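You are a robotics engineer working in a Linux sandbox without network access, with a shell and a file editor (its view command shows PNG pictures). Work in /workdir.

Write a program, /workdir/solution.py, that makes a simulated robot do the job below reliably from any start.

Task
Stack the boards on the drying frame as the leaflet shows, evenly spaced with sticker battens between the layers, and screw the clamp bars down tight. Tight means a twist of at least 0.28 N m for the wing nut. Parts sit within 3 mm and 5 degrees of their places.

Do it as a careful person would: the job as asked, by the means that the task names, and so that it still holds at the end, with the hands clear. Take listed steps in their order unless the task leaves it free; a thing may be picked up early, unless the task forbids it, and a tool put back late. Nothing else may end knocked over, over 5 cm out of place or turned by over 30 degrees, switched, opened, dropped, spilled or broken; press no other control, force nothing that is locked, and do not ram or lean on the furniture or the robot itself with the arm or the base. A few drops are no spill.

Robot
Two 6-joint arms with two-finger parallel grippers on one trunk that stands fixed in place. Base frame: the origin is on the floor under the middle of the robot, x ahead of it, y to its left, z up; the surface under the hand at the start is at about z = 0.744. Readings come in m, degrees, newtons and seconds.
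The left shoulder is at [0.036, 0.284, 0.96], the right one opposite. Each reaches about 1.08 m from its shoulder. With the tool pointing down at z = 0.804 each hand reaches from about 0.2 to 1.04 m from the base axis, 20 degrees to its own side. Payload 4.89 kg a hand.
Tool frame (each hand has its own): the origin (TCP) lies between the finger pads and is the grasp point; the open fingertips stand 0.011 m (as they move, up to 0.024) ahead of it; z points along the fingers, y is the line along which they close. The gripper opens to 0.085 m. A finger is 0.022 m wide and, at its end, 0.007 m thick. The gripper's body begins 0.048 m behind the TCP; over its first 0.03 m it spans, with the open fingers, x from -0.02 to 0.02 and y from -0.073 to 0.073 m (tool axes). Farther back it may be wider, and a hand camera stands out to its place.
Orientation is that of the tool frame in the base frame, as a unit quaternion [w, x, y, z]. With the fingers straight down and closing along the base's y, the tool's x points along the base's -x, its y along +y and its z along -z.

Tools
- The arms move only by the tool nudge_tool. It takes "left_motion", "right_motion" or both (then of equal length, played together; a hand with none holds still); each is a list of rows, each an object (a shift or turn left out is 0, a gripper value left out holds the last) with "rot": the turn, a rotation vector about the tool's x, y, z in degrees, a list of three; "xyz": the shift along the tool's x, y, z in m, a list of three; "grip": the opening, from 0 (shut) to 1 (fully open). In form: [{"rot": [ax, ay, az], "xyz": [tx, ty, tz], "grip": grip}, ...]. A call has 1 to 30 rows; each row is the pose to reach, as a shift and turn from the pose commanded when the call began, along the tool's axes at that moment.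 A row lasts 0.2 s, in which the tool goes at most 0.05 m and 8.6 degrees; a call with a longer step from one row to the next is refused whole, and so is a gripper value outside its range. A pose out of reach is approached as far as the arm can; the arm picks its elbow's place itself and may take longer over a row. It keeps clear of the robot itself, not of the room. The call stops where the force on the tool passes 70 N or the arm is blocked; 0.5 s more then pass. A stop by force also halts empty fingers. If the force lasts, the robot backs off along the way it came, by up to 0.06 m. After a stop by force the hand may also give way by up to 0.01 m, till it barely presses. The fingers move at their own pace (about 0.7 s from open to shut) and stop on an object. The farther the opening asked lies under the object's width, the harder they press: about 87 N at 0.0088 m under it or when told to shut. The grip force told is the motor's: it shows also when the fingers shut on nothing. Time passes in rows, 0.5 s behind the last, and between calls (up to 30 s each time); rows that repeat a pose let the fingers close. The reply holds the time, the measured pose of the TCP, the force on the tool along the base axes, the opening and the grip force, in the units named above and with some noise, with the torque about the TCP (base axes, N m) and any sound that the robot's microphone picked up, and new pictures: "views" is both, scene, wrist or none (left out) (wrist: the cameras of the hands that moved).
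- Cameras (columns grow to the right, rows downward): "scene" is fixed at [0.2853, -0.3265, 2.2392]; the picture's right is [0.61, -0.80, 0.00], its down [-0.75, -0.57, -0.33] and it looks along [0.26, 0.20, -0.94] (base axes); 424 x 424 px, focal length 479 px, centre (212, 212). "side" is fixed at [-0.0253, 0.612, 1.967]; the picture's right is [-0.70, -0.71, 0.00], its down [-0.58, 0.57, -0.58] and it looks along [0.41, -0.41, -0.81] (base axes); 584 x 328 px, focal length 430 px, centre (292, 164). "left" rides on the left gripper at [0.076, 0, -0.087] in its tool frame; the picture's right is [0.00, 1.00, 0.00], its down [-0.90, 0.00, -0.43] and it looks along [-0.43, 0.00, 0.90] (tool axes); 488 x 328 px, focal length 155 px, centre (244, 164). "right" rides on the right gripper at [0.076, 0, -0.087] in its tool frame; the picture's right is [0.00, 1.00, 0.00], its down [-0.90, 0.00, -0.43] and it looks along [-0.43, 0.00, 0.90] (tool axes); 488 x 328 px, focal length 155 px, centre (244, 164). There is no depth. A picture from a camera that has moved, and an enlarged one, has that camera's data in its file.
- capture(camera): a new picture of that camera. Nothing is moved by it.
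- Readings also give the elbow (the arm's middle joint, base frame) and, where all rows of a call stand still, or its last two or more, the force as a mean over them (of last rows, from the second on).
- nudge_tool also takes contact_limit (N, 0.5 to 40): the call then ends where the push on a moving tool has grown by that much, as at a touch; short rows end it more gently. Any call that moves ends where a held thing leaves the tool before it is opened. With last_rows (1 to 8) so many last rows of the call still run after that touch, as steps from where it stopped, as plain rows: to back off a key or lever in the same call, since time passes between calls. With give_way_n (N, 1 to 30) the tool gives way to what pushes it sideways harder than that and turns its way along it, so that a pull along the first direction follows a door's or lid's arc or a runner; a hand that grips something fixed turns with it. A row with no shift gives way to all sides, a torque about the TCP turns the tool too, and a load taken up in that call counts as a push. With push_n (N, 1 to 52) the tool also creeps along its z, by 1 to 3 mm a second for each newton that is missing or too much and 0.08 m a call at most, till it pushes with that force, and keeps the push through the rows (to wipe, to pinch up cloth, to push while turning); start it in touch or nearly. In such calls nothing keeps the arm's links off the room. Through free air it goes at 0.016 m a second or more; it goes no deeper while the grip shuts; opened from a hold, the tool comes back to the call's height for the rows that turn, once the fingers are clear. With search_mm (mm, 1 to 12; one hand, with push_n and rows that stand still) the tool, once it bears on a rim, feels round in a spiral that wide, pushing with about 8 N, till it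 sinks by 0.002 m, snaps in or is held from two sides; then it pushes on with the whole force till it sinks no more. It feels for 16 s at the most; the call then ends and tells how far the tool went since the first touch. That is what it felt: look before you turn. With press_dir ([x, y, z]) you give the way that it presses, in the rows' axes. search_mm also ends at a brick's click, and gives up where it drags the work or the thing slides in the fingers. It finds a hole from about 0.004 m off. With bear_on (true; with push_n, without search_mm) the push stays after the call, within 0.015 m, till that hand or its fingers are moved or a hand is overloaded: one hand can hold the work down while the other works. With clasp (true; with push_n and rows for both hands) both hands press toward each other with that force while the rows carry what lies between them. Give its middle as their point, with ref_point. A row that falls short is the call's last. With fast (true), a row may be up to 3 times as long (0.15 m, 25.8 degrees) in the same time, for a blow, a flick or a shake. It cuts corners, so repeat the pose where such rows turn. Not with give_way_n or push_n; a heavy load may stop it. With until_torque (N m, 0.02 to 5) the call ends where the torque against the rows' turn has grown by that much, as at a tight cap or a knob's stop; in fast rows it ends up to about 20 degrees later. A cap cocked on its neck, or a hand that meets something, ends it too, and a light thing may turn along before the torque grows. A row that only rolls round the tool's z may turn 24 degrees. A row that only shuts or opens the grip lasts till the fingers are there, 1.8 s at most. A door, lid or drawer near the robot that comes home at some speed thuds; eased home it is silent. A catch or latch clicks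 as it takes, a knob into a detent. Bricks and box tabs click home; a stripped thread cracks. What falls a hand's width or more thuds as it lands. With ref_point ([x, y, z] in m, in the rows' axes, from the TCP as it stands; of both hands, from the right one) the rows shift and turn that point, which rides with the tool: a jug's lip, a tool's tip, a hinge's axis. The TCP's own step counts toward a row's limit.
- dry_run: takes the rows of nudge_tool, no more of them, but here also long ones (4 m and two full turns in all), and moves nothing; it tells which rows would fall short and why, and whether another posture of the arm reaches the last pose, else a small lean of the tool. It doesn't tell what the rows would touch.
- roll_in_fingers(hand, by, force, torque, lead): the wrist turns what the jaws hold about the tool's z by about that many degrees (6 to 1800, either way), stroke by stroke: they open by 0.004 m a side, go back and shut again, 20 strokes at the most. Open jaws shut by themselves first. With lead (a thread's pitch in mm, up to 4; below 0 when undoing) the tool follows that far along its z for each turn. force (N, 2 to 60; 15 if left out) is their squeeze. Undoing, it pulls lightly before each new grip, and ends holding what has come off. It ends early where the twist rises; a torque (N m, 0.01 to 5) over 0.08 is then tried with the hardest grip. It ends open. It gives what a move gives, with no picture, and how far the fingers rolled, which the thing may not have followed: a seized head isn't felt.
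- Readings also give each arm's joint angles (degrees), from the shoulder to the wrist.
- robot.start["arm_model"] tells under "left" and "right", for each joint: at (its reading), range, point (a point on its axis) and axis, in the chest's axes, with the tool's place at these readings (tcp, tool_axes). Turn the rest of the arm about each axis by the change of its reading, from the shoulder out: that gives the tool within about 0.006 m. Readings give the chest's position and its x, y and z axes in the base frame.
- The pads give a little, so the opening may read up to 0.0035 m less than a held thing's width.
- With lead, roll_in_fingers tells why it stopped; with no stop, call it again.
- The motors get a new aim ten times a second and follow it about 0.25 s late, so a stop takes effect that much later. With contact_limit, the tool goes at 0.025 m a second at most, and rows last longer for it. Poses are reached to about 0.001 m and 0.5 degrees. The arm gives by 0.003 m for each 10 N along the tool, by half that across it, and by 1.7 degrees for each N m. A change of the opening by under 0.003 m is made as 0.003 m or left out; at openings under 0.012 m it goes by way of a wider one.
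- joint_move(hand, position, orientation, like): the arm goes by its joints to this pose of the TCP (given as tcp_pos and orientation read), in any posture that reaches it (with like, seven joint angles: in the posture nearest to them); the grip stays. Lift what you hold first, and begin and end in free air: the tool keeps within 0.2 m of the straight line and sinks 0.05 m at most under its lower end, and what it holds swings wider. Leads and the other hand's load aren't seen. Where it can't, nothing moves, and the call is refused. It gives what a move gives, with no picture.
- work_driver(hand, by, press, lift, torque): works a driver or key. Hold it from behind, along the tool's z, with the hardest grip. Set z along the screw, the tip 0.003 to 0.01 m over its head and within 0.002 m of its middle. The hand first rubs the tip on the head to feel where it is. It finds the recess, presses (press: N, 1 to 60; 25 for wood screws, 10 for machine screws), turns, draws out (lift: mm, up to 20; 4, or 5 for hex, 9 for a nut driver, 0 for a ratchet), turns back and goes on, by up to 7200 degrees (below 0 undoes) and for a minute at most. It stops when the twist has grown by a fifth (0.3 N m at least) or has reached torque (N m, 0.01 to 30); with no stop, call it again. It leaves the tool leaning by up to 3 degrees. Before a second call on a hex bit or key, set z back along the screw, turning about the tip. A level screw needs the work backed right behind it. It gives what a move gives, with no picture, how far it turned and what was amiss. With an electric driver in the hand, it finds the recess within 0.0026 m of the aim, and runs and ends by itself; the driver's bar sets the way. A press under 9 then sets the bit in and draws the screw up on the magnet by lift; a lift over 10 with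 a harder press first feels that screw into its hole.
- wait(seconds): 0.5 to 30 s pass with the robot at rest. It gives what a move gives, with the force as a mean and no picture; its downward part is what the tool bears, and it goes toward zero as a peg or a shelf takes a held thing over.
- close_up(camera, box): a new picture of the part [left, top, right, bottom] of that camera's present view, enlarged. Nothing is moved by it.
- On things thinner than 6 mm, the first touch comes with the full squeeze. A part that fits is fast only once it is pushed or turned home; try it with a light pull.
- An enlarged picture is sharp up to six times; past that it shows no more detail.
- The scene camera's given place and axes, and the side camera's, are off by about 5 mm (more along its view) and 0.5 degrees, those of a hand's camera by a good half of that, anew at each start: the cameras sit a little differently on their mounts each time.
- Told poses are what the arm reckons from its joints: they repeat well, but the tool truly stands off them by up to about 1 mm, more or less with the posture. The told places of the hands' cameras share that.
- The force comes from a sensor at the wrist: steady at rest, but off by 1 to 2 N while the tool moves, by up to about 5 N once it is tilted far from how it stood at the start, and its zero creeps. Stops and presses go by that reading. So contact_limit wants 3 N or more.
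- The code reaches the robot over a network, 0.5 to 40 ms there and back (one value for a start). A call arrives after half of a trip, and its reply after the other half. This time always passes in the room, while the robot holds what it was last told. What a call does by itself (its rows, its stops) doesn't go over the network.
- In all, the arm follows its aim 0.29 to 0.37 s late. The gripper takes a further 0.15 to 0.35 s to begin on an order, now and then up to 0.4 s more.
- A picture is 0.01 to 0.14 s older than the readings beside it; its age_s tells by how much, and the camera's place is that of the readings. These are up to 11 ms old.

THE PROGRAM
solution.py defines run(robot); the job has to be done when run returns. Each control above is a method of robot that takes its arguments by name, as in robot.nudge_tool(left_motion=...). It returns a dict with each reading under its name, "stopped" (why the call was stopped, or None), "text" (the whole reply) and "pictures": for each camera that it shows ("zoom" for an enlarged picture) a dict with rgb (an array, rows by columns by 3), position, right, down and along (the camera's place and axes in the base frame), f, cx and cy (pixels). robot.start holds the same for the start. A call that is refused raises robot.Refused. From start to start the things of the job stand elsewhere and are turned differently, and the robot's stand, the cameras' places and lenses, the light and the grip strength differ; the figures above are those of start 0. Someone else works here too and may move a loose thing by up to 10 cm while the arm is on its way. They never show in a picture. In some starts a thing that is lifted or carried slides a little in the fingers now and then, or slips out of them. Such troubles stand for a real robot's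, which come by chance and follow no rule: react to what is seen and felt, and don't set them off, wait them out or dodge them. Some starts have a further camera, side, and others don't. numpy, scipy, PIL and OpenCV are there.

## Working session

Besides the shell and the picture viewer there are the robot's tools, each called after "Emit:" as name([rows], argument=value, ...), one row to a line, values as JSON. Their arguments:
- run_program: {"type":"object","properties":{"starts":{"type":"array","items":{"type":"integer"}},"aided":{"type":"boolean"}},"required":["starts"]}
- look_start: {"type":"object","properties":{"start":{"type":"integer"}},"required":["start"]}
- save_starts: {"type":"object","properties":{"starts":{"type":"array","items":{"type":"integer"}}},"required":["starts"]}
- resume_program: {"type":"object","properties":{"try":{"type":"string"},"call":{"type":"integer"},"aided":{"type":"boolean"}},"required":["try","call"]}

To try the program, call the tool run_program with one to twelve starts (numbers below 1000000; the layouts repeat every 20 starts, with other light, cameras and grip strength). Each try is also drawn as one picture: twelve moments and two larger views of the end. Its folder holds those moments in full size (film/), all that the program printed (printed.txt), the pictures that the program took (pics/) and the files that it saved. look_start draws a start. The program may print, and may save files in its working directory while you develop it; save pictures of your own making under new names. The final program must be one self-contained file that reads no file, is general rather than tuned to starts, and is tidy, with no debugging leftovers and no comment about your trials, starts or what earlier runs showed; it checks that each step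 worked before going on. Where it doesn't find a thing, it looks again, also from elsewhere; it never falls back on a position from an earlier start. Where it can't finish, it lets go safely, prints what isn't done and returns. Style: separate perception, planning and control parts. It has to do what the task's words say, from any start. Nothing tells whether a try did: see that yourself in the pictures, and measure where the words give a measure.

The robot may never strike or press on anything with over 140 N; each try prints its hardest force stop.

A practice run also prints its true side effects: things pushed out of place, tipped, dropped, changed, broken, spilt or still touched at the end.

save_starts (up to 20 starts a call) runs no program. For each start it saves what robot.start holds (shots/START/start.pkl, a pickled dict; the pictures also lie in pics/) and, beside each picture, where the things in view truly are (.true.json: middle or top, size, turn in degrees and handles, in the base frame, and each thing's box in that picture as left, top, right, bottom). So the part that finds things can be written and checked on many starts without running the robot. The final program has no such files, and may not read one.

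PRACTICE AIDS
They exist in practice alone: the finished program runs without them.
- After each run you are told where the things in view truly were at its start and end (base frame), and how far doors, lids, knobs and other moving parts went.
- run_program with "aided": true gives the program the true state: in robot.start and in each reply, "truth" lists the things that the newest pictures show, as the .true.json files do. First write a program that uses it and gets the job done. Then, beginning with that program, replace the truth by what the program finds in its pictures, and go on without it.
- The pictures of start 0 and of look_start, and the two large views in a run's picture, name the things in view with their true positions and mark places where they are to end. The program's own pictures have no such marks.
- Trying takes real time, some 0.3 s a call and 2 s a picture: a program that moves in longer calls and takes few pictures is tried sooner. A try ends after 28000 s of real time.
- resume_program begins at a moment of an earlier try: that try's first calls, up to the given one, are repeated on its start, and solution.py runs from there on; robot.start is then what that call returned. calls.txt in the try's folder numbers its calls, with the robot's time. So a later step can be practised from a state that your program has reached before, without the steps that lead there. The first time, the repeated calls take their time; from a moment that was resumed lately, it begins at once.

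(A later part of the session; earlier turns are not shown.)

Emit:
run_program(starts=[102,105,110,111])

```text
start 102: the program ran to its end; ended at 642 s after 354 calls; force stops 0; side effects: none; picture: runs/030_start102/film.png
truly, at the start (base frame, m): drying frame middle [0.667, -0.024, 0.819], turned -91.0 degrees; dark board middle [0.476, 0.349, 0.749], turned -95.0 degrees; dark board middle [0.779, 0.31, 0.749], turned -91.0 degrees; dark board middle [0.458, -0.443, 0.749], turned -93.0 degrees; sticker batten middle [0.603, -0.374, 0.747], turned 86.0 degrees; sticker batten middle [0.675, -0.35, 0.747], turned -92.0 degrees; orange board middle [0.554, 0.375, 0.749], turned 92.0 degrees; orange board middle [0.696, 0.301, 0.749], turned -95.0 degrees; orange board middle [0.931, 0.332, 0.749], turned -93.0 degrees; sticker batten middle [0.724, -0.38, 0.747], turned -89.0 degrees; sticker batten middle [0.772, -0.393, 0.747], turned -92.0 degrees; pale board middle [0.624, 0.295, 0.749], turned -90.0 degrees; pale board middle [0.843, 0.277, 0.749], turned -89.0 degrees; pale board middle [0.53, -0.409, 0.749], turned -87.0 degrees; clamp bar middle [0.824, -0.39, 0.751], turned -92.0 degrees; clamp bar middle [0.881, -0.351, 0.751], turned -91.0 degrees
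truly, at the end (base frame, m): drying frame middle [0.667, -0.024, 0.819], turned -91.0 degrees; dark board middle [0.668, -0.024, 0.795], turned -91.0 degrees; dark board middle [0.605, -0.023, 0.795], turned -91.0 degrees; dark board middle [0.729, -0.025, 0.795], turned -91.0 degrees; sticker batten middle [0.67, 0.086, 0.811], turned 179.0 degrees; sticker batten middle [0.666, -0.134, 0.811], turned 179.0 degrees; orange board middle [0.605, -0.022, 0.827], turned 89.0 degrees; orange board middle [0.668, -0.024, 0.827], turned -91.0 degrees; orange board middle [0.882, 0.248, 0.749], turned -90.0 degrees; sticker batten middle [0.724, -0.38, 0.747], turned -89.0 degrees; sticker batten middle [0.772, -0.393, 0.747], turned -92.0 degrees; pale board middle [0.624, 0.295, 0.749], turned -90.0 degrees; pale board middle [0.839, 0.278, 0.749], turned -90.0 degrees; pale board middle [0.53, -0.409, 0.749], turned -87.0 degrees; clamp bar middle [0.824, -0.39, 0.751], turned -92.0 degrees; clamp bar middle [0.881, -0.351, 0.751], turned -91.0 degrees
Setback: the fingers met something beside the dark board
Setback: the sticker batten slipped out of the fingers
Setback: the orange board slipped out of the fingers
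Setback: the fingers did not close on the orange board
Setback: the fingers did not close on the orange board
Setback: the fingers met something beside the orange board
Setback: the fingers met something beside the orange board
Setback: the fingers met something beside the orange board
Setback: the fingers met something beside the orange board
Setback: the fingers met something beside the orange board
Setback: the fingers met something beside the orange board
Setback: the fingers met something beside the orange board
Giving up: the fingers met something beside the orange board
Not done. Not in place: orange board, sticker batten, sticker batten, pale board, pale board, pale board, clamp bar, clamp bar, wing nut, wing nut, wing nut, wing nut. Wing nuts not tight: 4.

start 105: the program ran to its end; ended at 2840 s after 1928 calls; force stops 0; side effects: none; picture: runs/030_start105/film.png
truly, at the start (base frame, m): drying frame middle [0.631, -0.016, 0.813], turned -79.0 degrees; dark board middle [0.329, 0.285, 0.742], turned -79.0 degrees; dark board middle [0.635, 0.324, 0.742], turned -76.0 degrees; dark board middle [0.481, -0.437, 0.742], turned -72.0 degrees; sticker batten middle [0.646, -0.413, 0.74], turned -77.0 degrees; sticker batten middle [0.69, -0.364, 0.74], turned -79.0 degrees; orange board middle [0.41, 0.278, 0.742], turned -77.0 degrees; orange board middle [0.556, 0.329, 0.742], turned -74.0 degrees; orange board middle [0.764, 0.387, 0.742], turned -82.0 degrees; sticker batten middle [0.73, -0.342, 0.74], turned -77.0 degrees; sticker batten middle [0.783, -0.33, 0.74], turned -77.0 degrees; pale board middle [0.463, 0.323, 0.742], turned -78.0 degrees; pale board middle [0.698, 0.328, 0.742], turned -78.0 degrees; pale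 board middle [0.573, -0.394, 0.742], turned -76.0 degrees; clamp bar middle [0.832, -0.319, 0.744], turned -79.0 degrees; clamp bar middle [0.87, -0.216, 0.744], turned 103.0 degrees
truly, at the end (base frame, m): drying frame middle [0.632, -0.016, 0.813], turned -79.0 degrees; dark board middle [0.632, -0.016, 0.788], turned -79.0 degrees; dark board middle [0.571, -0.028, 0.788], turned -79.0 degrees; dark board middle [0.692, -0.004, 0.788], turned -79.0 degrees; sticker batten middle [0.612, 0.093, 0.836], turned 11.0 degrees; sticker batten middle [0.654, -0.123, 0.836], turned -169.0 degrees; orange board middle [0.571, -0.027, 0.82], turned -79.0 degrees; orange board middle [0.632, -0.015, 0.82], turned -79.0 degrees; orange board middle [0.691, -0.003, 0.82], turned -79.0 degrees; sticker batten middle [0.654, -0.123, 0.804], turned -169.0 degrees; sticker batten middle [0.61, 0.092, 0.804], turned 11.0 degrees; pale board middle [0.572, -0.027, 0.853], turned -79.0 degrees; pale board middle [0.632, -0.015, 0.852], turned -79.0 degrees; pale board middle [0.693, -0.003, 0.852], turned -79.0 degrees; clamp bar middle [0.611, 0.093, 0.872], turned 11.0 degrees; clamp bar middle [0.654, -0.122, 0.872], turned 11.0 degrees
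Setback: the dark board slipped out of the fingers
Setback: the sticker batten slipped out of the fingers
Setback: the wing nut slipped out of the fingers
Setback: the fingers did not close on the wing nut
Setback: the fingers did not close on the wing nut
Setback: the wing nut was hemmed in
Setback: the wing nut does not get tight
Setback: the wing nut does not get tight
Setback: the wing nut does not get tight
Setback: the wing nut does not get tight
The stack is built and all wing nuts are tight.

start 110: the program ran to its end; ended at 2155 s after 1028 calls; force stops 0; side effects: none; picture: runs/030_start110/film.png
truly, at the start (base frame, m): drying frame middle [0.593, 0.067, 0.816], turned -101.0 degrees; dark board middle [0.467, 0.448, 0.746], turned -102.0 degrees; dark board middle [0.756, 0.404, 0.746], turned -103.0 degrees; dark board middle [0.34, -0.212, 0.746], turned -96.0 degrees; sticker batten middle [0.476, -0.259, 0.744], turned 81.0 degrees; sticker batten middle [0.533, -0.241, 0.744], turned -98.0 degrees; orange board middle [0.538, 0.408, 0.746], turned -98.0 degrees; orange board middle [0.68, 0.392, 0.746], turned -101.0 degrees; orange board middle [0.901, 0.329, 0.746], turned -102.0 degrees; sticker batten middle [0.578, -0.3, 0.744], turned -102.0 degrees; sticker batten middle [0.632, -0.287, 0.744], turned -101.0 degrees; pale board middle [0.607, 0.406, 0.746], turned -101.0 degrees; pale board middle [0.815, 0.265, 0.746], turned -104.0 degrees; pale board middle [0.402, -0.257, 0.746], turned -101.0 degrees; clamp bar middle [0.693, -0.279, 0.748], turned -100.0 degrees; clamp bar middle [0.755, -0.279, 0.748], turned 77.0 degrees
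truly, at the end (base frame, m): drying frame middle [0.61, 0.101, 0.816], turned -106.0 degrees; dark board middle [0.611, 0.1, 0.792], turned -106.0 degrees; dark board middle [0.67, 0.083, 0.792], turned -107.0 degrees; dark board middle [0.55, 0.117, 0.792], turned -107.0 degrees; sticker batten middle [0.641, 0.205, 0.808], turned 164.0 degrees; sticker batten middle [0.58, -0.006, 0.808], turned -16.0 degrees; orange board middle [0.551, 0.117, 0.824], turned -106.0 degrees; orange board middle [0.61, 0.1, 0.824], turned -106.0 degrees; orange board middle [0.672, 0.083, 0.824], turned -108.0 degrees; sticker batten middle [0.642, 0.207, 0.84], turned -16.0 degrees; sticker batten middle [0.579, -0.004, 0.84], turned -16.0 degrees; pale board middle [0.556, 0.118, 0.856], turned -104.0 degrees; pale board middle [0.618, 0.101, 0.856], turned -105.0 degrees; pale board middle [0.672, 0.085, 0.855], turned -109.0 degrees; clamp bar middle [0.581, -0.004, 0.883], turned -16.0 degrees; clamp bar middle [0.641, 0.205, 0.876], turned 164.0 degrees
Setback: the pale board slipped out of the fingers
Setback: the clamp bar slipped out of the fingers
Setback: the wing nut slipped out of the fingers
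Setback: the wing nut slipped out of the fingers
Setback: the fingers are not beside the nut's boss
Setback: a wing nut is not on its rod as it was left
Giving up: no wing nut was found that the fingers can get at
Not done. Not in place: wing nut. Wing nuts not tight: 4.

start 111: the program ran to its end; ended at 1933 s after 981 calls; force stops 0; side effects: dr nut on the floor; dr board was dropped, not set down; dr stick was dropped, not set down; dr board was dropped, not set down; dr board was dropped, not set down; dr stick was dropped, not set down; picture: runs/030_start111/film.png
truly, at the start (base frame, m): drying frame middle [0.537, -0.024, 0.818], turned -95.0 degrees; dark board middle [0.359, 0.353, 0.747], turned -91.0 degrees; dark board middle [0.662, 0.381, 0.747], turned -94.0 degrees; dark board middle [0.311, -0.395, 0.747], turned -94.0 degrees; sticker batten middle [0.45, -0.342, 0.745], turned -94.0 degrees; sticker batten middle [0.492, -0.363, 0.745], turned -95.0 degrees; orange board middle [0.446, 0.332, 0.747], turned -94.0 degrees; orange board middle [0.594, 0.297, 0.747], turned -94.0 degrees; orange board middle [0.803, 0.294, 0.747], turned -92.0 degrees; sticker batten middle [0.562, -0.332, 0.745], turned -97.0 degrees; sticker batten middle [0.617, -0.34, 0.745], turned -94.0 degrees; pale board middle [0.505, 0.319, 0.747], turned -95.0 degrees; pale board middle [0.723, 0.306, 0.747], turned -96.0 degrees; pale board middle [0.382, -0.364, 0.747], turned -91.0 degrees; clamp bar middle [0.675, -0.346, 0.749], turned 92.0 degrees; clamp bar middle [0.775, -0.397, 0.749], turned -98.0 degrees
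truly, at the end (base frame, m): drying frame middle [0.537, -0.025, 0.818], turned -95.0 degrees; dark board middle [0.537, -0.025, 0.793], turned -95.0 degrees; dark board middle [0.6, -0.03, 0.793], turned -94.0 degrees; dark board middle [0.476, -0.019, 0.793], turned -94.0 degrees; sticker batten middle [0.529, -0.134, 0.841], turned -5.0 degrees; sticker batten middle [0.547, 0.085, 0.841], turned -4.0 degrees; orange board middle [0.476, -0.019, 0.825], turned -94.0 degrees; orange board middle [0.537, -0.024, 0.825], turned -95.0 degrees; orange board middle [0.6, -0.029, 0.825], turned -95.0 degrees; sticker batten middle [0.529, -0.135, 0.809], turned -5.0 degrees; sticker batten middle [0.546, 0.085, 0.809], turned -5.0 degrees; pale board middle [0.537, -0.025, 0.857], turned -94.0 degrees; pale board middle [0.599, -0.029, 0.857], turned -94.0 degrees; pale board middle [0.475, -0.02, 0.857], turned -95.0 degrees; clamp bar middle [0.529, -0.134, 0.877], turned 175.0 degrees; clamp bar middle [0.546, 0.085, 0.877], turned -4.0 degrees
Setback: the dark board is no longer where it was
Setback: the dark board slipped out of the fingers
Setback: the sticker batten slipped out of the fingers
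Setback: the sticker batten slipped out of the fingers
Setback: the orange board slipped out of the fingers
Setback: the sticker batten slipped out of the fingers
Setback: the sticker batten slipped out of the fingers
Setback: the pale board slipped out of the fingers
Setback: the wing nut slipped out of the fingers
Setback: the wing nut is no longer where it was
Setback: stopped in row 3 (right hand): the held thing left the tool; the commanded pose is now the measured one
Giving up: no wing nut was found that the fingers can get at
Not done. Not in place: wing nut. Wing nuts not tight: 4.
```

```bash
cd /workdir && ls runs | tail -8 && wc -l src/* && cat src/i_job.py
```

```text
029_start102
029_start105
029_start110
029_start111
030_start102
030_start105
030_start110
030_start111
    17 src/a_head.py
   161 src/b_geom.py
   248 src/c_models.py
   199 src/d_see.py
   349 src/e_find.py
   349 src/f_plan.py
   265 src/g_control.py
   309 src/h_scout.py
   303 src/i_job.py
  2200 total


# ======================================================================================
# The job
# ======================================================================================

TRIES = 10
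FIRST_LIFT = 0.004
TIGHTENING = (SEATED_TWIST, TIGHT_TWIST, TIGHT_TWIST)  # all nuts get each of these in turn, so the bars come down evenly


class GiveUp(Exception):
    """A step failed again and again."""


class Job:
    def __init__(self, robot):
        self.robot = robot
        self.bench = Bench()
        self.rig = Rig(robot, self.bench)
        self.scout = Scout(robot, self.bench, self.rig)
        self.planner = Planner(self.bench, self.rig)
        self.twists_due = {slot: TIGHTENING for slot in SLOTS if slot.kind is NUT}

    def work(self):
        self.persist(self.scout.survey)
        for _ in range(4 * len(SLOTS)):
            if not self.bench.open_slots and not any(self.twists_due.values()):
                return self.persist(self.scout.audit, self.rig.working, TASK_TOLERANCE)
            self.persist(self.advance)
        raise GiveUp("parts do not stay in their places")

    def persist(self, step, *arguments):
        for _ in range(TRIES):
            try:
                if self.rig.working.load:
                    self.put_down(self.rig.working)
                return step(*arguments)
            except (Setback, self.robot.Refused) as setback:
                reason = str(setback)
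                print("Setback:", reason)
                log("SETBACK", reason, self.rig.working.pose[:3, 3])
                if isinstance(setback, Dropped):
                    self.bench.strays.append(setback.body)
                    log("DROPPED", setback.body.position)
        raise GiveUp(reason)

    def advance(self):
        """Fills the next slot, or else tightens the next nut."""
        if not self.bench.open_slots:
            return self.tighten(max(self.twists_due, key=lambda slot: len(self.twists_due[slot])))
        for _ in range(6):
            arm = self.fetch()
            if arm is None:
                return None
            slot = self.bench.slot_for(arm.held)
            if self.planner.release(arm, arm.load, slot, arm.aim) is not None:
                return self.screw_on(arm, slot) if slot.kind is NUT else self.place(arm, slot)
            self.put_down(arm)  # it lay awkwardly or in the way
        raise Setback("no part could be taken right side up")

    def fetch(self):
        """Picks up a stray, or else a part for the next slot. Returns the arm, or None if nothing is wanted."""
        bench, traced = self.bench, self.scout.trace_strays()
        if not bench.open_slots:
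            return None
        slot = bench.open_slots[0]
        log("SLOT", SLOTS.index(slot), slot.kind.name)
        strays = [body for body in traced if body in bench.strays or body.kind is slot.kind]
        for body in itertools.chain(strays, self.scout.candidates(slot)):
            arm, grasp = self.planner.grasp(body, bench.slot_for(body))
            drag = self.planner.drag(body) if not grasp or bench.misses_on(body) % 3 == 2 else None
            if drag:
                self.drag_free(body, *drag)
                raise Setback(f"the {body.kind.name} was hemmed in")
            if grasp:
                self.pick(arm, body, grasp)
                return arm
        raise GiveUp(f"no {slot.kind.name} was found that the fingers can get at")

    def drag_free(self, body, arm, pose, way):
        self.rig.travel(arm, raised(pose, 0.02), 0.0)
        self.bench.misses = [miss for miss in self.bench.misses if flat_distance(miss, pose) > 0.15]
        self.bench.forget(body)
        self.bench.note_moved(body.carried_by(shift(*way)))
        arm.lower_to(raised(pose, -0.006), 0.002)
        arm.follow([arm.aim] * 3 + straight_path(arm.aim, shift(*way) @ arm.aim, 0.0045), push_n=10)
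        log("  dragged", arm.force, delta(pose, arm.pose))
        arm.aim = arm.pose
        arm.withdraw()

    def pick(self, arm, body, grasp):
        self.rig.travel(arm, shift(*0.04 * grasp.way_out) @ grasp.pose, grasp.opening)
        self.bench.misses.append(grasp.pose)
        self.scout.confirm(arm, body)
        if arm.lower_to(grasp.pose, 0.0035, up=grasp.way_out) > 0.003:
            raise Setback(f"the fingers met something beside the {body.kind.name}")
        arm.take(body, grasp.width)
        self.bench.misses.pop()
        self.bench.forget(body)
        self.bench.vacated.append(body.pose)
        arm.move(raised(arm.aim, FIRST_LIFT), pace=0.002)
        self.scout.check_load(arm)

    def put_down(self, arm):
        self.lift(arm)
        rest, pose = self.planner.resting_place(arm)
        log("  put down", rest.position, pose[:3, 2], round(arm.reach.roll(pose)))
        self.rig.travel(arm, raised(pose, 0.025))
        self.scout.check_load(arm)
        pose = settling_release(arm.load, rest)
        arm.move(raised(pose, 0.012), pace=0.007)
        short = arm.lower_to(pose, 0.002)
        log("  down", round(short, 4), arm.force)
        arm.let_go(release_slack(rest))
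        self.bench.note_moved(rest)
        arm.withdraw()

    def lift(self, arm):
        """Lifts a load gently out from among its neighbours, or off the rods; further if it sags."""
        for _ in range(3):
            near_stack = min(room_between(arm.held, body) for body in self.bench.stack) < 0.025
            height = self.bench.table + (ROD_TOP + 0.005 if near_stack else 0.04) - arm.held.bottom
            if height < 0.004:
                break
            arm.move(raised(arm.aim, height), pace=0.006 if near_stack else 0.012)
            self.scout.check_load(arm)

    def release_pose(self, arm, slot):
        pose = self.planner.release(arm, arm.load, slot, arm.aim)
        if pose is None:
            raise Setback(f"the {slot.kind.name} has turned in the fingers")
        return pose

    def line_up(self, arm, slot, height):
        """Holds the load at a height over its slot, going by how it sits in the fingers there."""
        for _ in range(3):
            arm.move(raised(self.release_pose(arm, slot), height), pace=0.005, contact_limit=12)
            if self.scout.check_load(arm) < 0.003:
                break
        arm.move(raised(self.release_pose(arm, slot), height - 0.003))

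    def bring_over(self, arm, slot):
        """Carries a piece of timber to just over its slot, or over the tips of its rods."""
        goal, rods = self.release_pose(arm, slot), ROD_TOP - slot.position[2]
        inward = shift(*(self.bench.frame.position - goal[:3, 3]) * (0.6, 0.6, 0))
        self.lift(arm)
        self.rig.travel(arm, arm.reach.within(inward @ raised(goal, rods + 0.06)))
        self.scout.check_load(arm)
        self.scout.locate_frame(arm)
        arm.move(raised(self.release_pose(arm, slot), rods + 0.03))
        self.line_up(arm, slot, 0.025 if slot.kind in BOARDS else rods + 0.01)

    def lower_into(self, arm, slot):
        """Lowers a piece of timber till it bears; tells whether that is in its slot."""
        goal = self.release_pose(arm, slot)
        on_rods = raised(goal, ROD_TOP - slot.position[2] - 0.01)
        if slot.kind not in BOARDS and arm.pose[2, 3] > on_rods[2, 3] and arm.lower_to(on_rods, 0.0015) > 0.003:
            log("  no entry", arm.force, arm.torque, delta(on_rods, arm.pose))
            return False
        arm.lower_to(raised(goal, 0.003), 0.005, limit=8)
        short = arm.lower_to(goal, 0.001)
        log("  seat", round(short, 4), arm.force, arm.torque, delta(goal, arm.pose))
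        return short < 0.007

    def place(self, arm, slot):
        distance, angle = offset_from(self.bench.target(slot).carried_by(shift(z=FIRST_LIFT)), arm.held)
        nearly_there = distance < (0.02 if slot.kind in BOARDS else 0.005) and angle < 5  # on its rods, not beside them
        for _ in range(3):
            if nearly_there:
                self.line_up(arm, slot, 0.007)
            else:
                self.bring_over(arm, slot)
            if self.lower_into(arm, slot):
                arm.let_go(0.0025)
                self.bench.filled[slot] = slot
                arm.withdraw()
                return self.scout.audit(arm)
        self.bench.strays.append(self.bench.target(slot))  # another piece may have fallen there
        raise Setback(f"the {slot.kind.name} does not go down into its place")

    def screw_on(self, arm, slot):
        """Starts the held nut on its rod and runs it down to just over the clamp bar."""
        bench = self.bench
        if not any(self.set_on_rod(arm, slot) and self.start_thread(arm) for _ in range(6)):
            raise Setback("the wing nut does not take to its thread")
        reach, travel = arm.load.position[2], arm.held.position[2] - bench.target(slot).position[2] - 0.0005
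        axis = arm.reach.rolled(arm.held.position + reach * UP, arm.reach.roll(arm.pose))
        arm.let_go(0.0055)
        try:
            arm.move(axis @ shift(z=reach - DRIVE_REACH))
            arm.turn_back(90, DRIVE_GAP)
            angle = 360 * travel / THREAD_PITCH
            for _ in range(3):
                angle = arm.wind(angle, 22.5, SEATED_TWIST, DRIVE_GAP) if arm.torque[2] < SEATED_TWIST else 0
        finally:
            self.leave_nut(arm, slot)

    def leave_nut(self, arm, slot):
        """Notes how far down its rod a nut has got, and takes the fingers off it."""
        height = arm.pose[2, 3] - DRIVE_REACH - self.bench.table
        self.bench.filled[slot] = part(NUT, shift(*slot.position[:2], height))
        arm.set_gap(CLEAR_GAP)
        arm.withdraw()

    def set_on_rod(self, arm, slot):
        """Lowers the held nut onto the tip of its rod; tells whether it sits square there."""
        self.lift(arm)
        self.rig.travel(arm, raised(self.release_pose(arm, slot), 0.03))
        self.scout.check_load(arm)
        if not self.scout.sight_rod(arm, slot):
            self.rig.hover(arm, self.bench.target(slot).position, 0.2)
            self.scout.locate_frame(arm)
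            return False
        goal = self.release_pose(arm, slot)
        arm.move(raised(goal, 0.012))
        for _ in range(3):
            arm.move(raised(goal, 0.003), pace=0.004)
            short = arm.lower_to(raised(goal, -0.006), 0.001, limit=4)
            log("  on rod", arm.force, delta(goal, arm.pose))
            self.scout.check_load(arm)
            log("  tilt", np.degrees(arm.held.pose[:3, 2] @ goal[:3, :2]))
            if angle_between(arm.held.pose[:3, 2], UP) < 2:
                return 0.001 < short < 0.006
            goal = shift(*-WING_TIP_HEIGHT * arm.held.pose[:2, 2]) @ goal  # its underside has swung toward the rod
        return False

    def start_thread(self, arm):
        """Turns the held nut onto its rod; tells whether it then withstands a light pull."""
        axis = (arm.load.position * (1, 1, 0)).tolist()
        crossed = arm.roll(LAST_ROLL - FIRST_ROLL, 8.4, push_n=max(arm.force[2], -2) + 4, until_torque=SEATED_TWIST, ref_point=axis)
        log("  started", arm.force, arm.torque, arm.pose[:3, 3])
        if crossed:
            arm.roll(FIRST_ROLL - 5 - arm.reach.roll(arm.pose), 8.55, ref_point=axis)
        started = arm.aim = raised(arm.aim, arm.pose[2, 3] - arm.aim[2, 3])
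        arm.follow(straight_path(started, raised(started, 0.0045), 0.001))
        log("  pulled", arm.force, arm.torque, arm.pose[:3, 3])
        if arm.pose[2, 3] - started[2, 3] > 0.0017:
            return False
        arm.move(raised(started, 0.0013), pace=0.0015)
        return True

    def tighten(self, slot):
        """Gives a nut the next twist that is due."""
        bench, twist = self.bench, self.twists_due[slot][0]
        arm = self.rig.arms_by_distance(bench.target(slot).position)[0]
        log("TIGHTEN", SLOTS.index(slot), arm.name, twist)
        nut = self.reach_for_nut(arm, slot)
        angle = 360 * (nut.position[2] - bench.target(slot).position[2] + 0.004) / THREAD_PITCH
        try:
            arm.set_gap(BOSS_GAP)
            for _ in range(15):
                angle = arm.wind(angle, 5 if twist < TIGHT_TWIST else 2.5, twist + 0.06, BOSS_GAP)
                if arm.holds_twist(twist):
                    self.twists_due[slot] = self.twists_due[slot][1:]
                    return
            raise Setback("the wing nut does not get tight")
        finally:
            self.leave_nut(arm, slot)

    def reach_for_nut(self, arm, slot):
        """Brings the open fingers down beside the boss of a nut on its rod; returns the nut."""
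        bench = self.bench
        self.rig.hover(arm, (bench.target(slot).position + bench.frame.position) / 2, 0.27)
        view = self.scout.locate_frame(arm)
        log("  creep", creep(self, view))
        nut = self.scout.nut_on_rod(arm, slot, bench.filled[slot].position[2])
        if not nut:
            bench.strays.append(bench.filled.pop(slot).carried_by(bench.frame.pose))
            self.twists_due[slot] = TIGHTENING
            raise Setback("a wing nut is not on its rod as it was left")
        roll = wrap(arm.reach.roll(nut.pose @ turn(x=180)) + 90 + 50, 180) - 50
        pose = arm.reach.rolled(nut.position + DRIVE_REACH * UP, roll)
        self.rig.travel(arm, raised(pose, 0.025), CLEAR_GAP)
        if arm.lower_to(pose, 0.004) > 0.003:
            raise Setback("the fingers met something beside the wing nut")
        return nut

    def leave(self):
        """Puts down what is still held and takes the hands away."""
        try:
            self.persist(self.rig.park, *self.rig.arms)
        except GiveUp as reason:
            print("The hands could not be cleared:", reason)

    def report(self):
        missing = [slot.kind.name for slot in self.bench.open_slots]
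        slack = sum(len(twists) > 1 for twists in self.twists_due.values())
        if missing or slack:
            print(f"Not done. Not in place: {', '.join(missing) or 'nothing'}. Wing nuts not tight: {slack}.")
        else:
            print("The stack is built and all wing nuts are tight.")


def run(robot):
    job = Job(robot)
    try:
        job.work()
    except GiveUp as reason:
        print("Giving up:", reason)
        log("GIVEUP", reason)
    job.leave()
    job.report()
```

```bash
cd /workdir && cat src/g_control.py
```

```text
# ======================================================================================
# Control
# ======================================================================================

TIMBER_SQUEEZE, NUT_SQUEEZE = 0.0095, 0.006  # how far under a part's width the fingers are told to close
WITHDRAWAL = 0.028  # how far the tool backs off from a part that it has let go
CLEAR_GAP = NUT.width + 0.012  # the fingers pass round a nut's wings
DRIVE_GAP = 0.021  # they stand loosely beside its boss, and push its wings round
BOSS_GAP = NUT.length - NUT_SQUEEZE  # they grip its boss
DRIVE_REACH = fingertip(DRIVE_GAP) + 0.005  # the TCP's height over its underside
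SEATED_TWIST, TIGHT_TWIST = 0.2, 0.45  # N m; the task asks for 0.28


class Setback(Exception):
    """A step went wrong in a way that another try may mend."""


class OutOfReach(Setback):
    """The arm could not get to a pose."""


class Dropped(Setback):
    def __init__(self, body):
        super().__init__(f"the {body.kind.name} slipped out of the fingers")
        self.body = body


class Camera:
    def __init__(self, robot, name, arm=None):
        self.robot, self.name, self.arm = robot, name, arm
        self.first = View(robot.start["pictures"][name])
        self.mount = inverse(arm.pose) @ self.first.pose if arm else None
        self.correction = np.eye(4)

    def enlarge(self, middle, share):
        """A new view of that share of the whole picture."""
        half = self.first.size * np.clip(share, 1 / 6, 1) / 2
        middle = np.clip(middle, half, self.first.size - half)
        box = np.rint([*middle - half, *middle + half]).astype(int).tolist()
        reply = self.robot.close_up(camera=self.name, box=box)
        screens = [Body(jaws_shape(round(self.arm.gap, 3)), self.arm.pose)] if self.arm else []
        return View(reply["pictures"]["zoom"], self.correction, screens)

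    def view_of(self, points, margin):
        """A new view that just holds these points and a margin round them."""
        now = self.arm.pose @ self.mount if self.arm else self.first.pose
        whole = self.first.corrected(inverse(self.first.pose) @ now @ self.correction)
        points = np.vstack([points + (*offset, 0) for offset in circle(margin, count=8)])
        pixels = np.clip(whole.project(points), 0, whole.size)
        return self.enlarge((pixels.min(0) + pixels.max(0)) / 2, max(np.ptp(pixels, axis=0) / whole.size))

    def tiles(self):
        return [self.enlarge(self.first.size * corner, 0.54) for corner in itertools.product((0, 1), repeat=2)]


class Arm:
    """One arm: its readings, the pose last commanded (aim), and what it holds, in the tool's axes (load)."""

    def __init__(self, robot, name):
        self.robot, self.name = robot, name
        self.reach = Reach(robot.start["arm_model"][name], robot.start["chest position"])
        self.read(robot.start)
        self.aim, self.load, self.empty_gap = self.pose, None, 0.0
        self.camera = Camera(robot, name, self)
        self.rest_pose = tool_down(self.reach.base + (0.24, 0.38 * self.reach.side, 0.19), 180)

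    def read(self, reply):
        w, x, y, z = reply[f"{self.name}_orientation"]
        self.pose = make_pose(reply[f"{self.name}_tcp_pos"], Rotation.from_quat([x, y, z, w]).as_matrix())
        self.gap = reply[f"{self.name}_finger_gap"]
        self.force = np.array(reply[f"{self.name}_contact_force"])
        self.torque = np.array(reply[f"{self.name}_wrist_torque"])

    @property
    def held(self):
        return self.load.carried_by(self.pose)

    def nudge(self, rows, **options):
        """Plays rows; returns why they were cut short, or None."""
        reply = self.robot.nudge_tool(**{f"{self.name}_motion": rows}, **options)
        self.read(reply)
        self.aim = self.aim @ shift(*rows[-1].get("xyz", ())) @ turn(*rows[-1].get("rot", ()))
        fell_short = "out of reach" in reply["text"]
        if reply["stopped"] or fell_short:
            self.aim = self.pose
        if self.load and (self.gap < self.empty_gap + 0.001 or "left the tool" in reply["text"]):
            lost = self.held
            self.let_go(0.006)
            raise Dropped(lost)
        if fell_short:
            raise OutOfReach(f"a pose was out of the {self.name} arm's reach")
        return reply["stopped"]

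    def rows_for(self, path):
        rows, last = [], np.zeros(3)
        for pose in path:
            step = inverse(self.aim) @ pose
            short = rotation_vector(step)
            last = min(short, short - 360 * unit(short), key=lambda rotation: np.linalg.norm(rotation - last))
            rows.append({"xyz": step[:3, 3].tolist(), "rot": last.tolist()})
        return rows

    def can_follow(self, *paths):
        """Asks the robot whether these paths, one after the other, are in reach and clear of itself."""
        poses = [path[int(index)] for path in paths for index in np.linspace(0, len(path) - 1, 30 // len(paths))]
        return "fall short" not in self.robot.dry_run(**{f"{self.name}_motion": self.rows_for(poses)})["text"]

    def follow(self, path, gap=None, **options):
        for first in range(0, len(path), 29):
            rows = self.rows_for(path[first:first + 29])
            if gap is not None:
                rows[0]["grip"] = gap / FULL_GAP
            stopped = self.nudge(rows + rows[-1:], **options)
            if stopped:
                return stopped
        return None

    def go(self, path, gap=None, **options):
        """Follows a path through free air.

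        Rows are relative, so the reckoned aim drifts with the way gone, while a single reading is off by
        the joints' friction: the two are blended.
        """
        way = np.linalg.norm(path[-1][:3, 3] - self.aim[:3, 3])
        stopped = self.follow(path, gap, **options)
        if stopped:
            raise Setback(stopped)
        error = inverse(self.aim) @ self.pose
        self.aim = self.aim @ shift(*min(0.25 + 4 * way, 0.9) * error[:3, 3]) @ turn(*0.2 * rotation_vector(error))

    def move(self, goal, pace=0.04, **options):
        self.go(straight_path(self.aim, goal, pace), **options)

    def lower_to(self, goal, pace, limit=5.0, up=UP):
        """Lowers the tool gently to a pose, past brief touches; returns how far short of it it stops."""
        short = np.inf
        for _ in range(4):
            touched = self.follow(straight_path(self.aim, goal, pace), contact_limit=limit)
            before, short = short, (self.pose[:3, 3] - goal[:3, 3]) @ up
            self.aim = shift(*short * up) @ goal if touched else goal
            if not touched or short < 0.001 or short > before - 0.0004:
                break
        return short

    def set_gap(self, gap):
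        self.nudge([{"grip": min(gap / FULL_GAP, 1.0)}])

    def take(self, body, width):
        self.empty_gap = width - (NUT_SQUEEZE if body.kind is NUT else TIMBER_SQUEEZE)
        self.set_gap(self.empty_gap)
        if not -0.004 < self.gap - width < 0.003:
            self.set_gap(max(self.gap, width) + 0.006)
            raise Setback(f"the fingers did not close on the {body.kind.name}")
        load = body.carried_by(inverse(self.pose))
        self.load = load.carried_by(shift(y=-load.middle[1]))

    def let_go(self, slack):
        self.load = None
        self.set_gap(self.gap + 2 * slack)

    def withdraw(self):
        self.move(self.aim @ shift(z=-WITHDRAWAL), pace=0.01)

    def roll(self, angle, swing, sink=0.0, gap=None, **options):
        """Turns the tool about its own axis, after setting the fingers."""
        count = int(np.ceil(abs(angle) / swing))
        rows = [{"rot": [0, 0, angle * i / count], "xyz": [0, 0, sink * i / count]} for i in range(1, count + 1)]
        return self.nudge(([{"grip": gap / FULL_GAP}] if gap else []) + rows, **options)

    def turn_back(self, angle, gap):
        if self.roll(-angle, 22.5, gap=CLEAR_GAP):
            raise Setback("the hand could not turn back round the nut")
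        self.set_gap(gap)

    def wind(self, angle, swing, twist, gap):
        """Screws a nut on, stroke by stroke; returns what is left of the angle when it resists with that twist."""
        while angle > 1:
            if self.reach.roll(self.aim) > LAST_ROLL - 5:
                spare = 4 if gap == DRIVE_GAP else 0
                self.turn_back(180 + spare, gap)
                angle += spare
            if not NUT.length - 0.004 < self.gap < DRIVE_GAP + 0.006:
                raise Setback("the fingers are not beside the nut's boss")
            start = self.reach.roll(self.aim)
            stroke = min(angle, LAST_ROLL - start, 29 * swing)
            stopped = self.roll(stroke, swing, stroke / 360 * THREAD_PITCH,
                                until_torque=np.clip(twist - self.torque[2], 0.08, twist))
            angle -= self.reach.roll(self.aim) - start
            log("  stroke", round(stroke), round(self.reach.roll(self.pose), 1), self.force, self.torque, self.gap, self.pose[:3, 3])
            if stopped or self.torque[2] > twist:
                break
        return angle

    def holds_twist(self, twist):
        """Turns a gripped nut on in small steps; tells whether it came to withstand the twist at rest."""
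        for _ in range(6):
            reached = self.torque[2] > twist
            self.roll(0.1 if reached else np.clip(3 * (twist - self.torque[2]), 0.6, 1.2), 2)
            log("  twist", round(self.reach.roll(self.pose), 1), self.force, self.torque, self.gap)
            if reached and self.torque[2] > 0.85 * twist:
                return True
        return False


class Rig:
    """Both arms, of which one works while the other is parked."""

    def __init__(self, robot, bench):
        self.bench = bench
        self.arms = [Arm(robot, "right"), Arm(robot, "left")]
        self.working = self.arms[0]

    def arms_by_distance(self, *points):
        return sorted(self.arms, key=lambda arm: np.linalg.norm(points - arm.reach.base, axis=1).sum())

    def route(self, arm, goal):
        return arm.reach.route(arm.aim, goal, self.bench.ceiling, arm.load)

    def reaches(self, arm, goal):
        """Whether the hand gets to a pose, and away from it again."""
        self.make_way(arm)
        back = goal @ shift(z=-WITHDRAWAL)
        return arm.can_follow(self.route(arm, goal), straight_path(back, arm.reach.within(raised(back, 0.15))))

    def make_way(self, arm):
        self.park(*(other for other in self.arms if other is not arm))
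        self.working = arm

    def park(self, *arms):
        for arm in sorted(arms, key=lambda arm: arm is not self.working):
            if flat_distance(arm.pose, arm.rest_pose) > 0.02:
                self.go(arm, arm.rest_pose)

    def travel(self, arm, goal, gap=None):
        self.make_way(arm)
        self.go(arm, goal, gap)

    def go(self, arm, goal, gap=None):
        """Takes the usual route; if the arm can't, it first stands the tool up, or swings it out, and tries again."""
        try:
            arm.go(self.route(arm, goal), gap)
        except OutOfReach:
            aloft = arm.aim[2, 3] > self.bench.ceiling
            for way in [(0, 0, 0.03), (0, 0, 0.1)] + [(0.1, 0, 0.03), (0.2, 0, 0.03), (-0.1, 0, 0)] * int(aloft):
                via = arm.reach.rolled(arm.aim[:3, 3] + way, 0.9 * arm.reach.roll(arm.aim))
                paths = straight_path(arm.aim, via), arm.reach.route(via, goal, self.bench.ceiling, arm.load)
                if arm.can_follow(*paths):
                    log("DETOUR", way)
                    return arm.go(paths[0] + paths[1], gap)
            raise
        return None

    def hover(self, arm, point, height, yaw=None, back=0.0):
        """Brings a hand's camera over a point, or nearly, with empty fingers out of its way."""
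        yaw = heading(arm.aim[:, 0]) if yaw is None else yaw
        goal = arm.reach.lookout(point + height * UP, yaw, arm.aim, back)
        try:
            self.travel(arm, goal)
        except OutOfReach:
            if np.linalg.norm(arm.pose[:3, 3] - goal[:3, 3]) > 0.1:
                raise
        if not arm.load and arm.gap < FULL_GAP - 0.005:
            arm.set_gap(FULL_GAP)
```

```bash
cd /workdir && cat dev/tw.py; cat dev/L; cat dev/calls.py; grep -n "TIGHTEN\|does not get tight" runs/030_start105/out.txt | cut -c1-120 | head -40
```

```text
import sys,re,numpy as np
for run in sys.argv[1:]:
    on=False
    for l in open(f'/workdir/runs/{run}/out.txt'):
        if 'TIGHTEN' in l: on=True; print('\n'+l.strip(),end=' '); last=None; tot=0
        if not on: continue
        if 'nut on rod' in l or ' frame ' in l or 'SETBACK' in l: print(re.sub(r'\s+',' ',l.split('s]',1)[1]),end='')
        m=re.search(r'(stroke \d+|twist) (-?[\d\.]+) \[(.*?)\] \[(.*?)\] ([\d\.]+)',l)
        if m:
            a=float(m[2]); T=float(m[4].split()[2]); g=float(m[5])
            print(f'|{a:.0f}:{T*100:.0f}' if m[1][0]=='s' else f'{T*100:.0f}',end=' ' if g<0.0235 else f'(g{g*1e3:.0f}) ')
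#!/bin/bash
# L run from to [width]
awk -v a=$2 -v b=$3 '{n=substr($1,2)+0} n>=a&&n<=b' /workdir/runs/$1/out.txt | grep -v "${SKIP:-would fall short\|RESULT}" | sed 's/np.float64//g; s/  */ /g' | cut -c1-${4:-170}
#!/usr/bin/env python3
import sys,pickle,glob,numpy as np
np.set_printoptions(precision=4,suppress=True,linewidth=220)
run=glob.glob(f'/workdir/runs/{sys.argv[1]}')[0]; _,R=pickle.load(open(run+'/rec.pkl','rb'))
for i in range(int(sys.argv[2]),int(sys.argv[3])+1):
    n,k,r=R[i-1]
    if n!='nudge_tool' or isinstance(r,str): print(i,n,r if isinstance(r,str) else ''); continue
    h='left' if 'left_motion' in k else 'right'; rows=k[h+'_motion']
    print(i,h,len(rows),{a:np.round(b,4).tolist() for a,b in {**rows[0],**rows[-1]}.items()},{a:b for a,b in k.items() if 'motion' not in a and a!='ref_point'},'p',np.array(r[h+'_tcp_pos']),'F',r[h+'_contact_force'],'T',r[h+'_wrist_torque'],'gap',r[h+'_finger_gap'],r[h+'_gripper_force'],(r['stopped'] or '')[:30])
436:[930 1670s] TIGHTEN 15 right 0.2
505:[1003 1779s] TIGHTEN 16 right 0.2
629:[1117 1886s] SETBACK the wing nut does not get tight [ 0.551  -0.1446  0.9411]
630:[1117 1886s] TIGHTEN 16 right 0.2
641:[1132 1908s] TIGHTEN 17 left 0.2
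768:[1257 2065s] TIGHTEN 18 left 0.2
895:[1378 2196s] SETBACK the wing nut does not get tight [0.5082 0.0714 0.9393]
896:[1378 2196s] TIGHTEN 18 left 0.2
921:[1405 2226s] TIGHTEN 15 right 0.45
930:[1420 2260s] TIGHTEN 16 right 0.45
1054:[1536 2375s] SETBACK the wing nut does not get tight [ 0.551  -0.1442  0.9407]
1055:[1536 2375s] TIGHTEN 16 right 0.45
1075:[1559 2405s] TIGHTEN 17 left 0.45
1118:[1604 2463s] TIGHTEN 18 left 0.45
1242:[1720 2579s] SETBACK the wing nut does not get tight [0.5085 0.072  0.94  ]
1243:[1720 2579s] TIGHTEN 18 left 0.45
1279:[1757 2620s] TIGHTEN 15 right 0.45
1287:[1771 2653s] TIGHTEN 16 right 0.45
1385:[1862 2741s] TIGHTEN 17 left 0.45
1396:[1879 2777s] TIGHTEN 18 left 0.45
```

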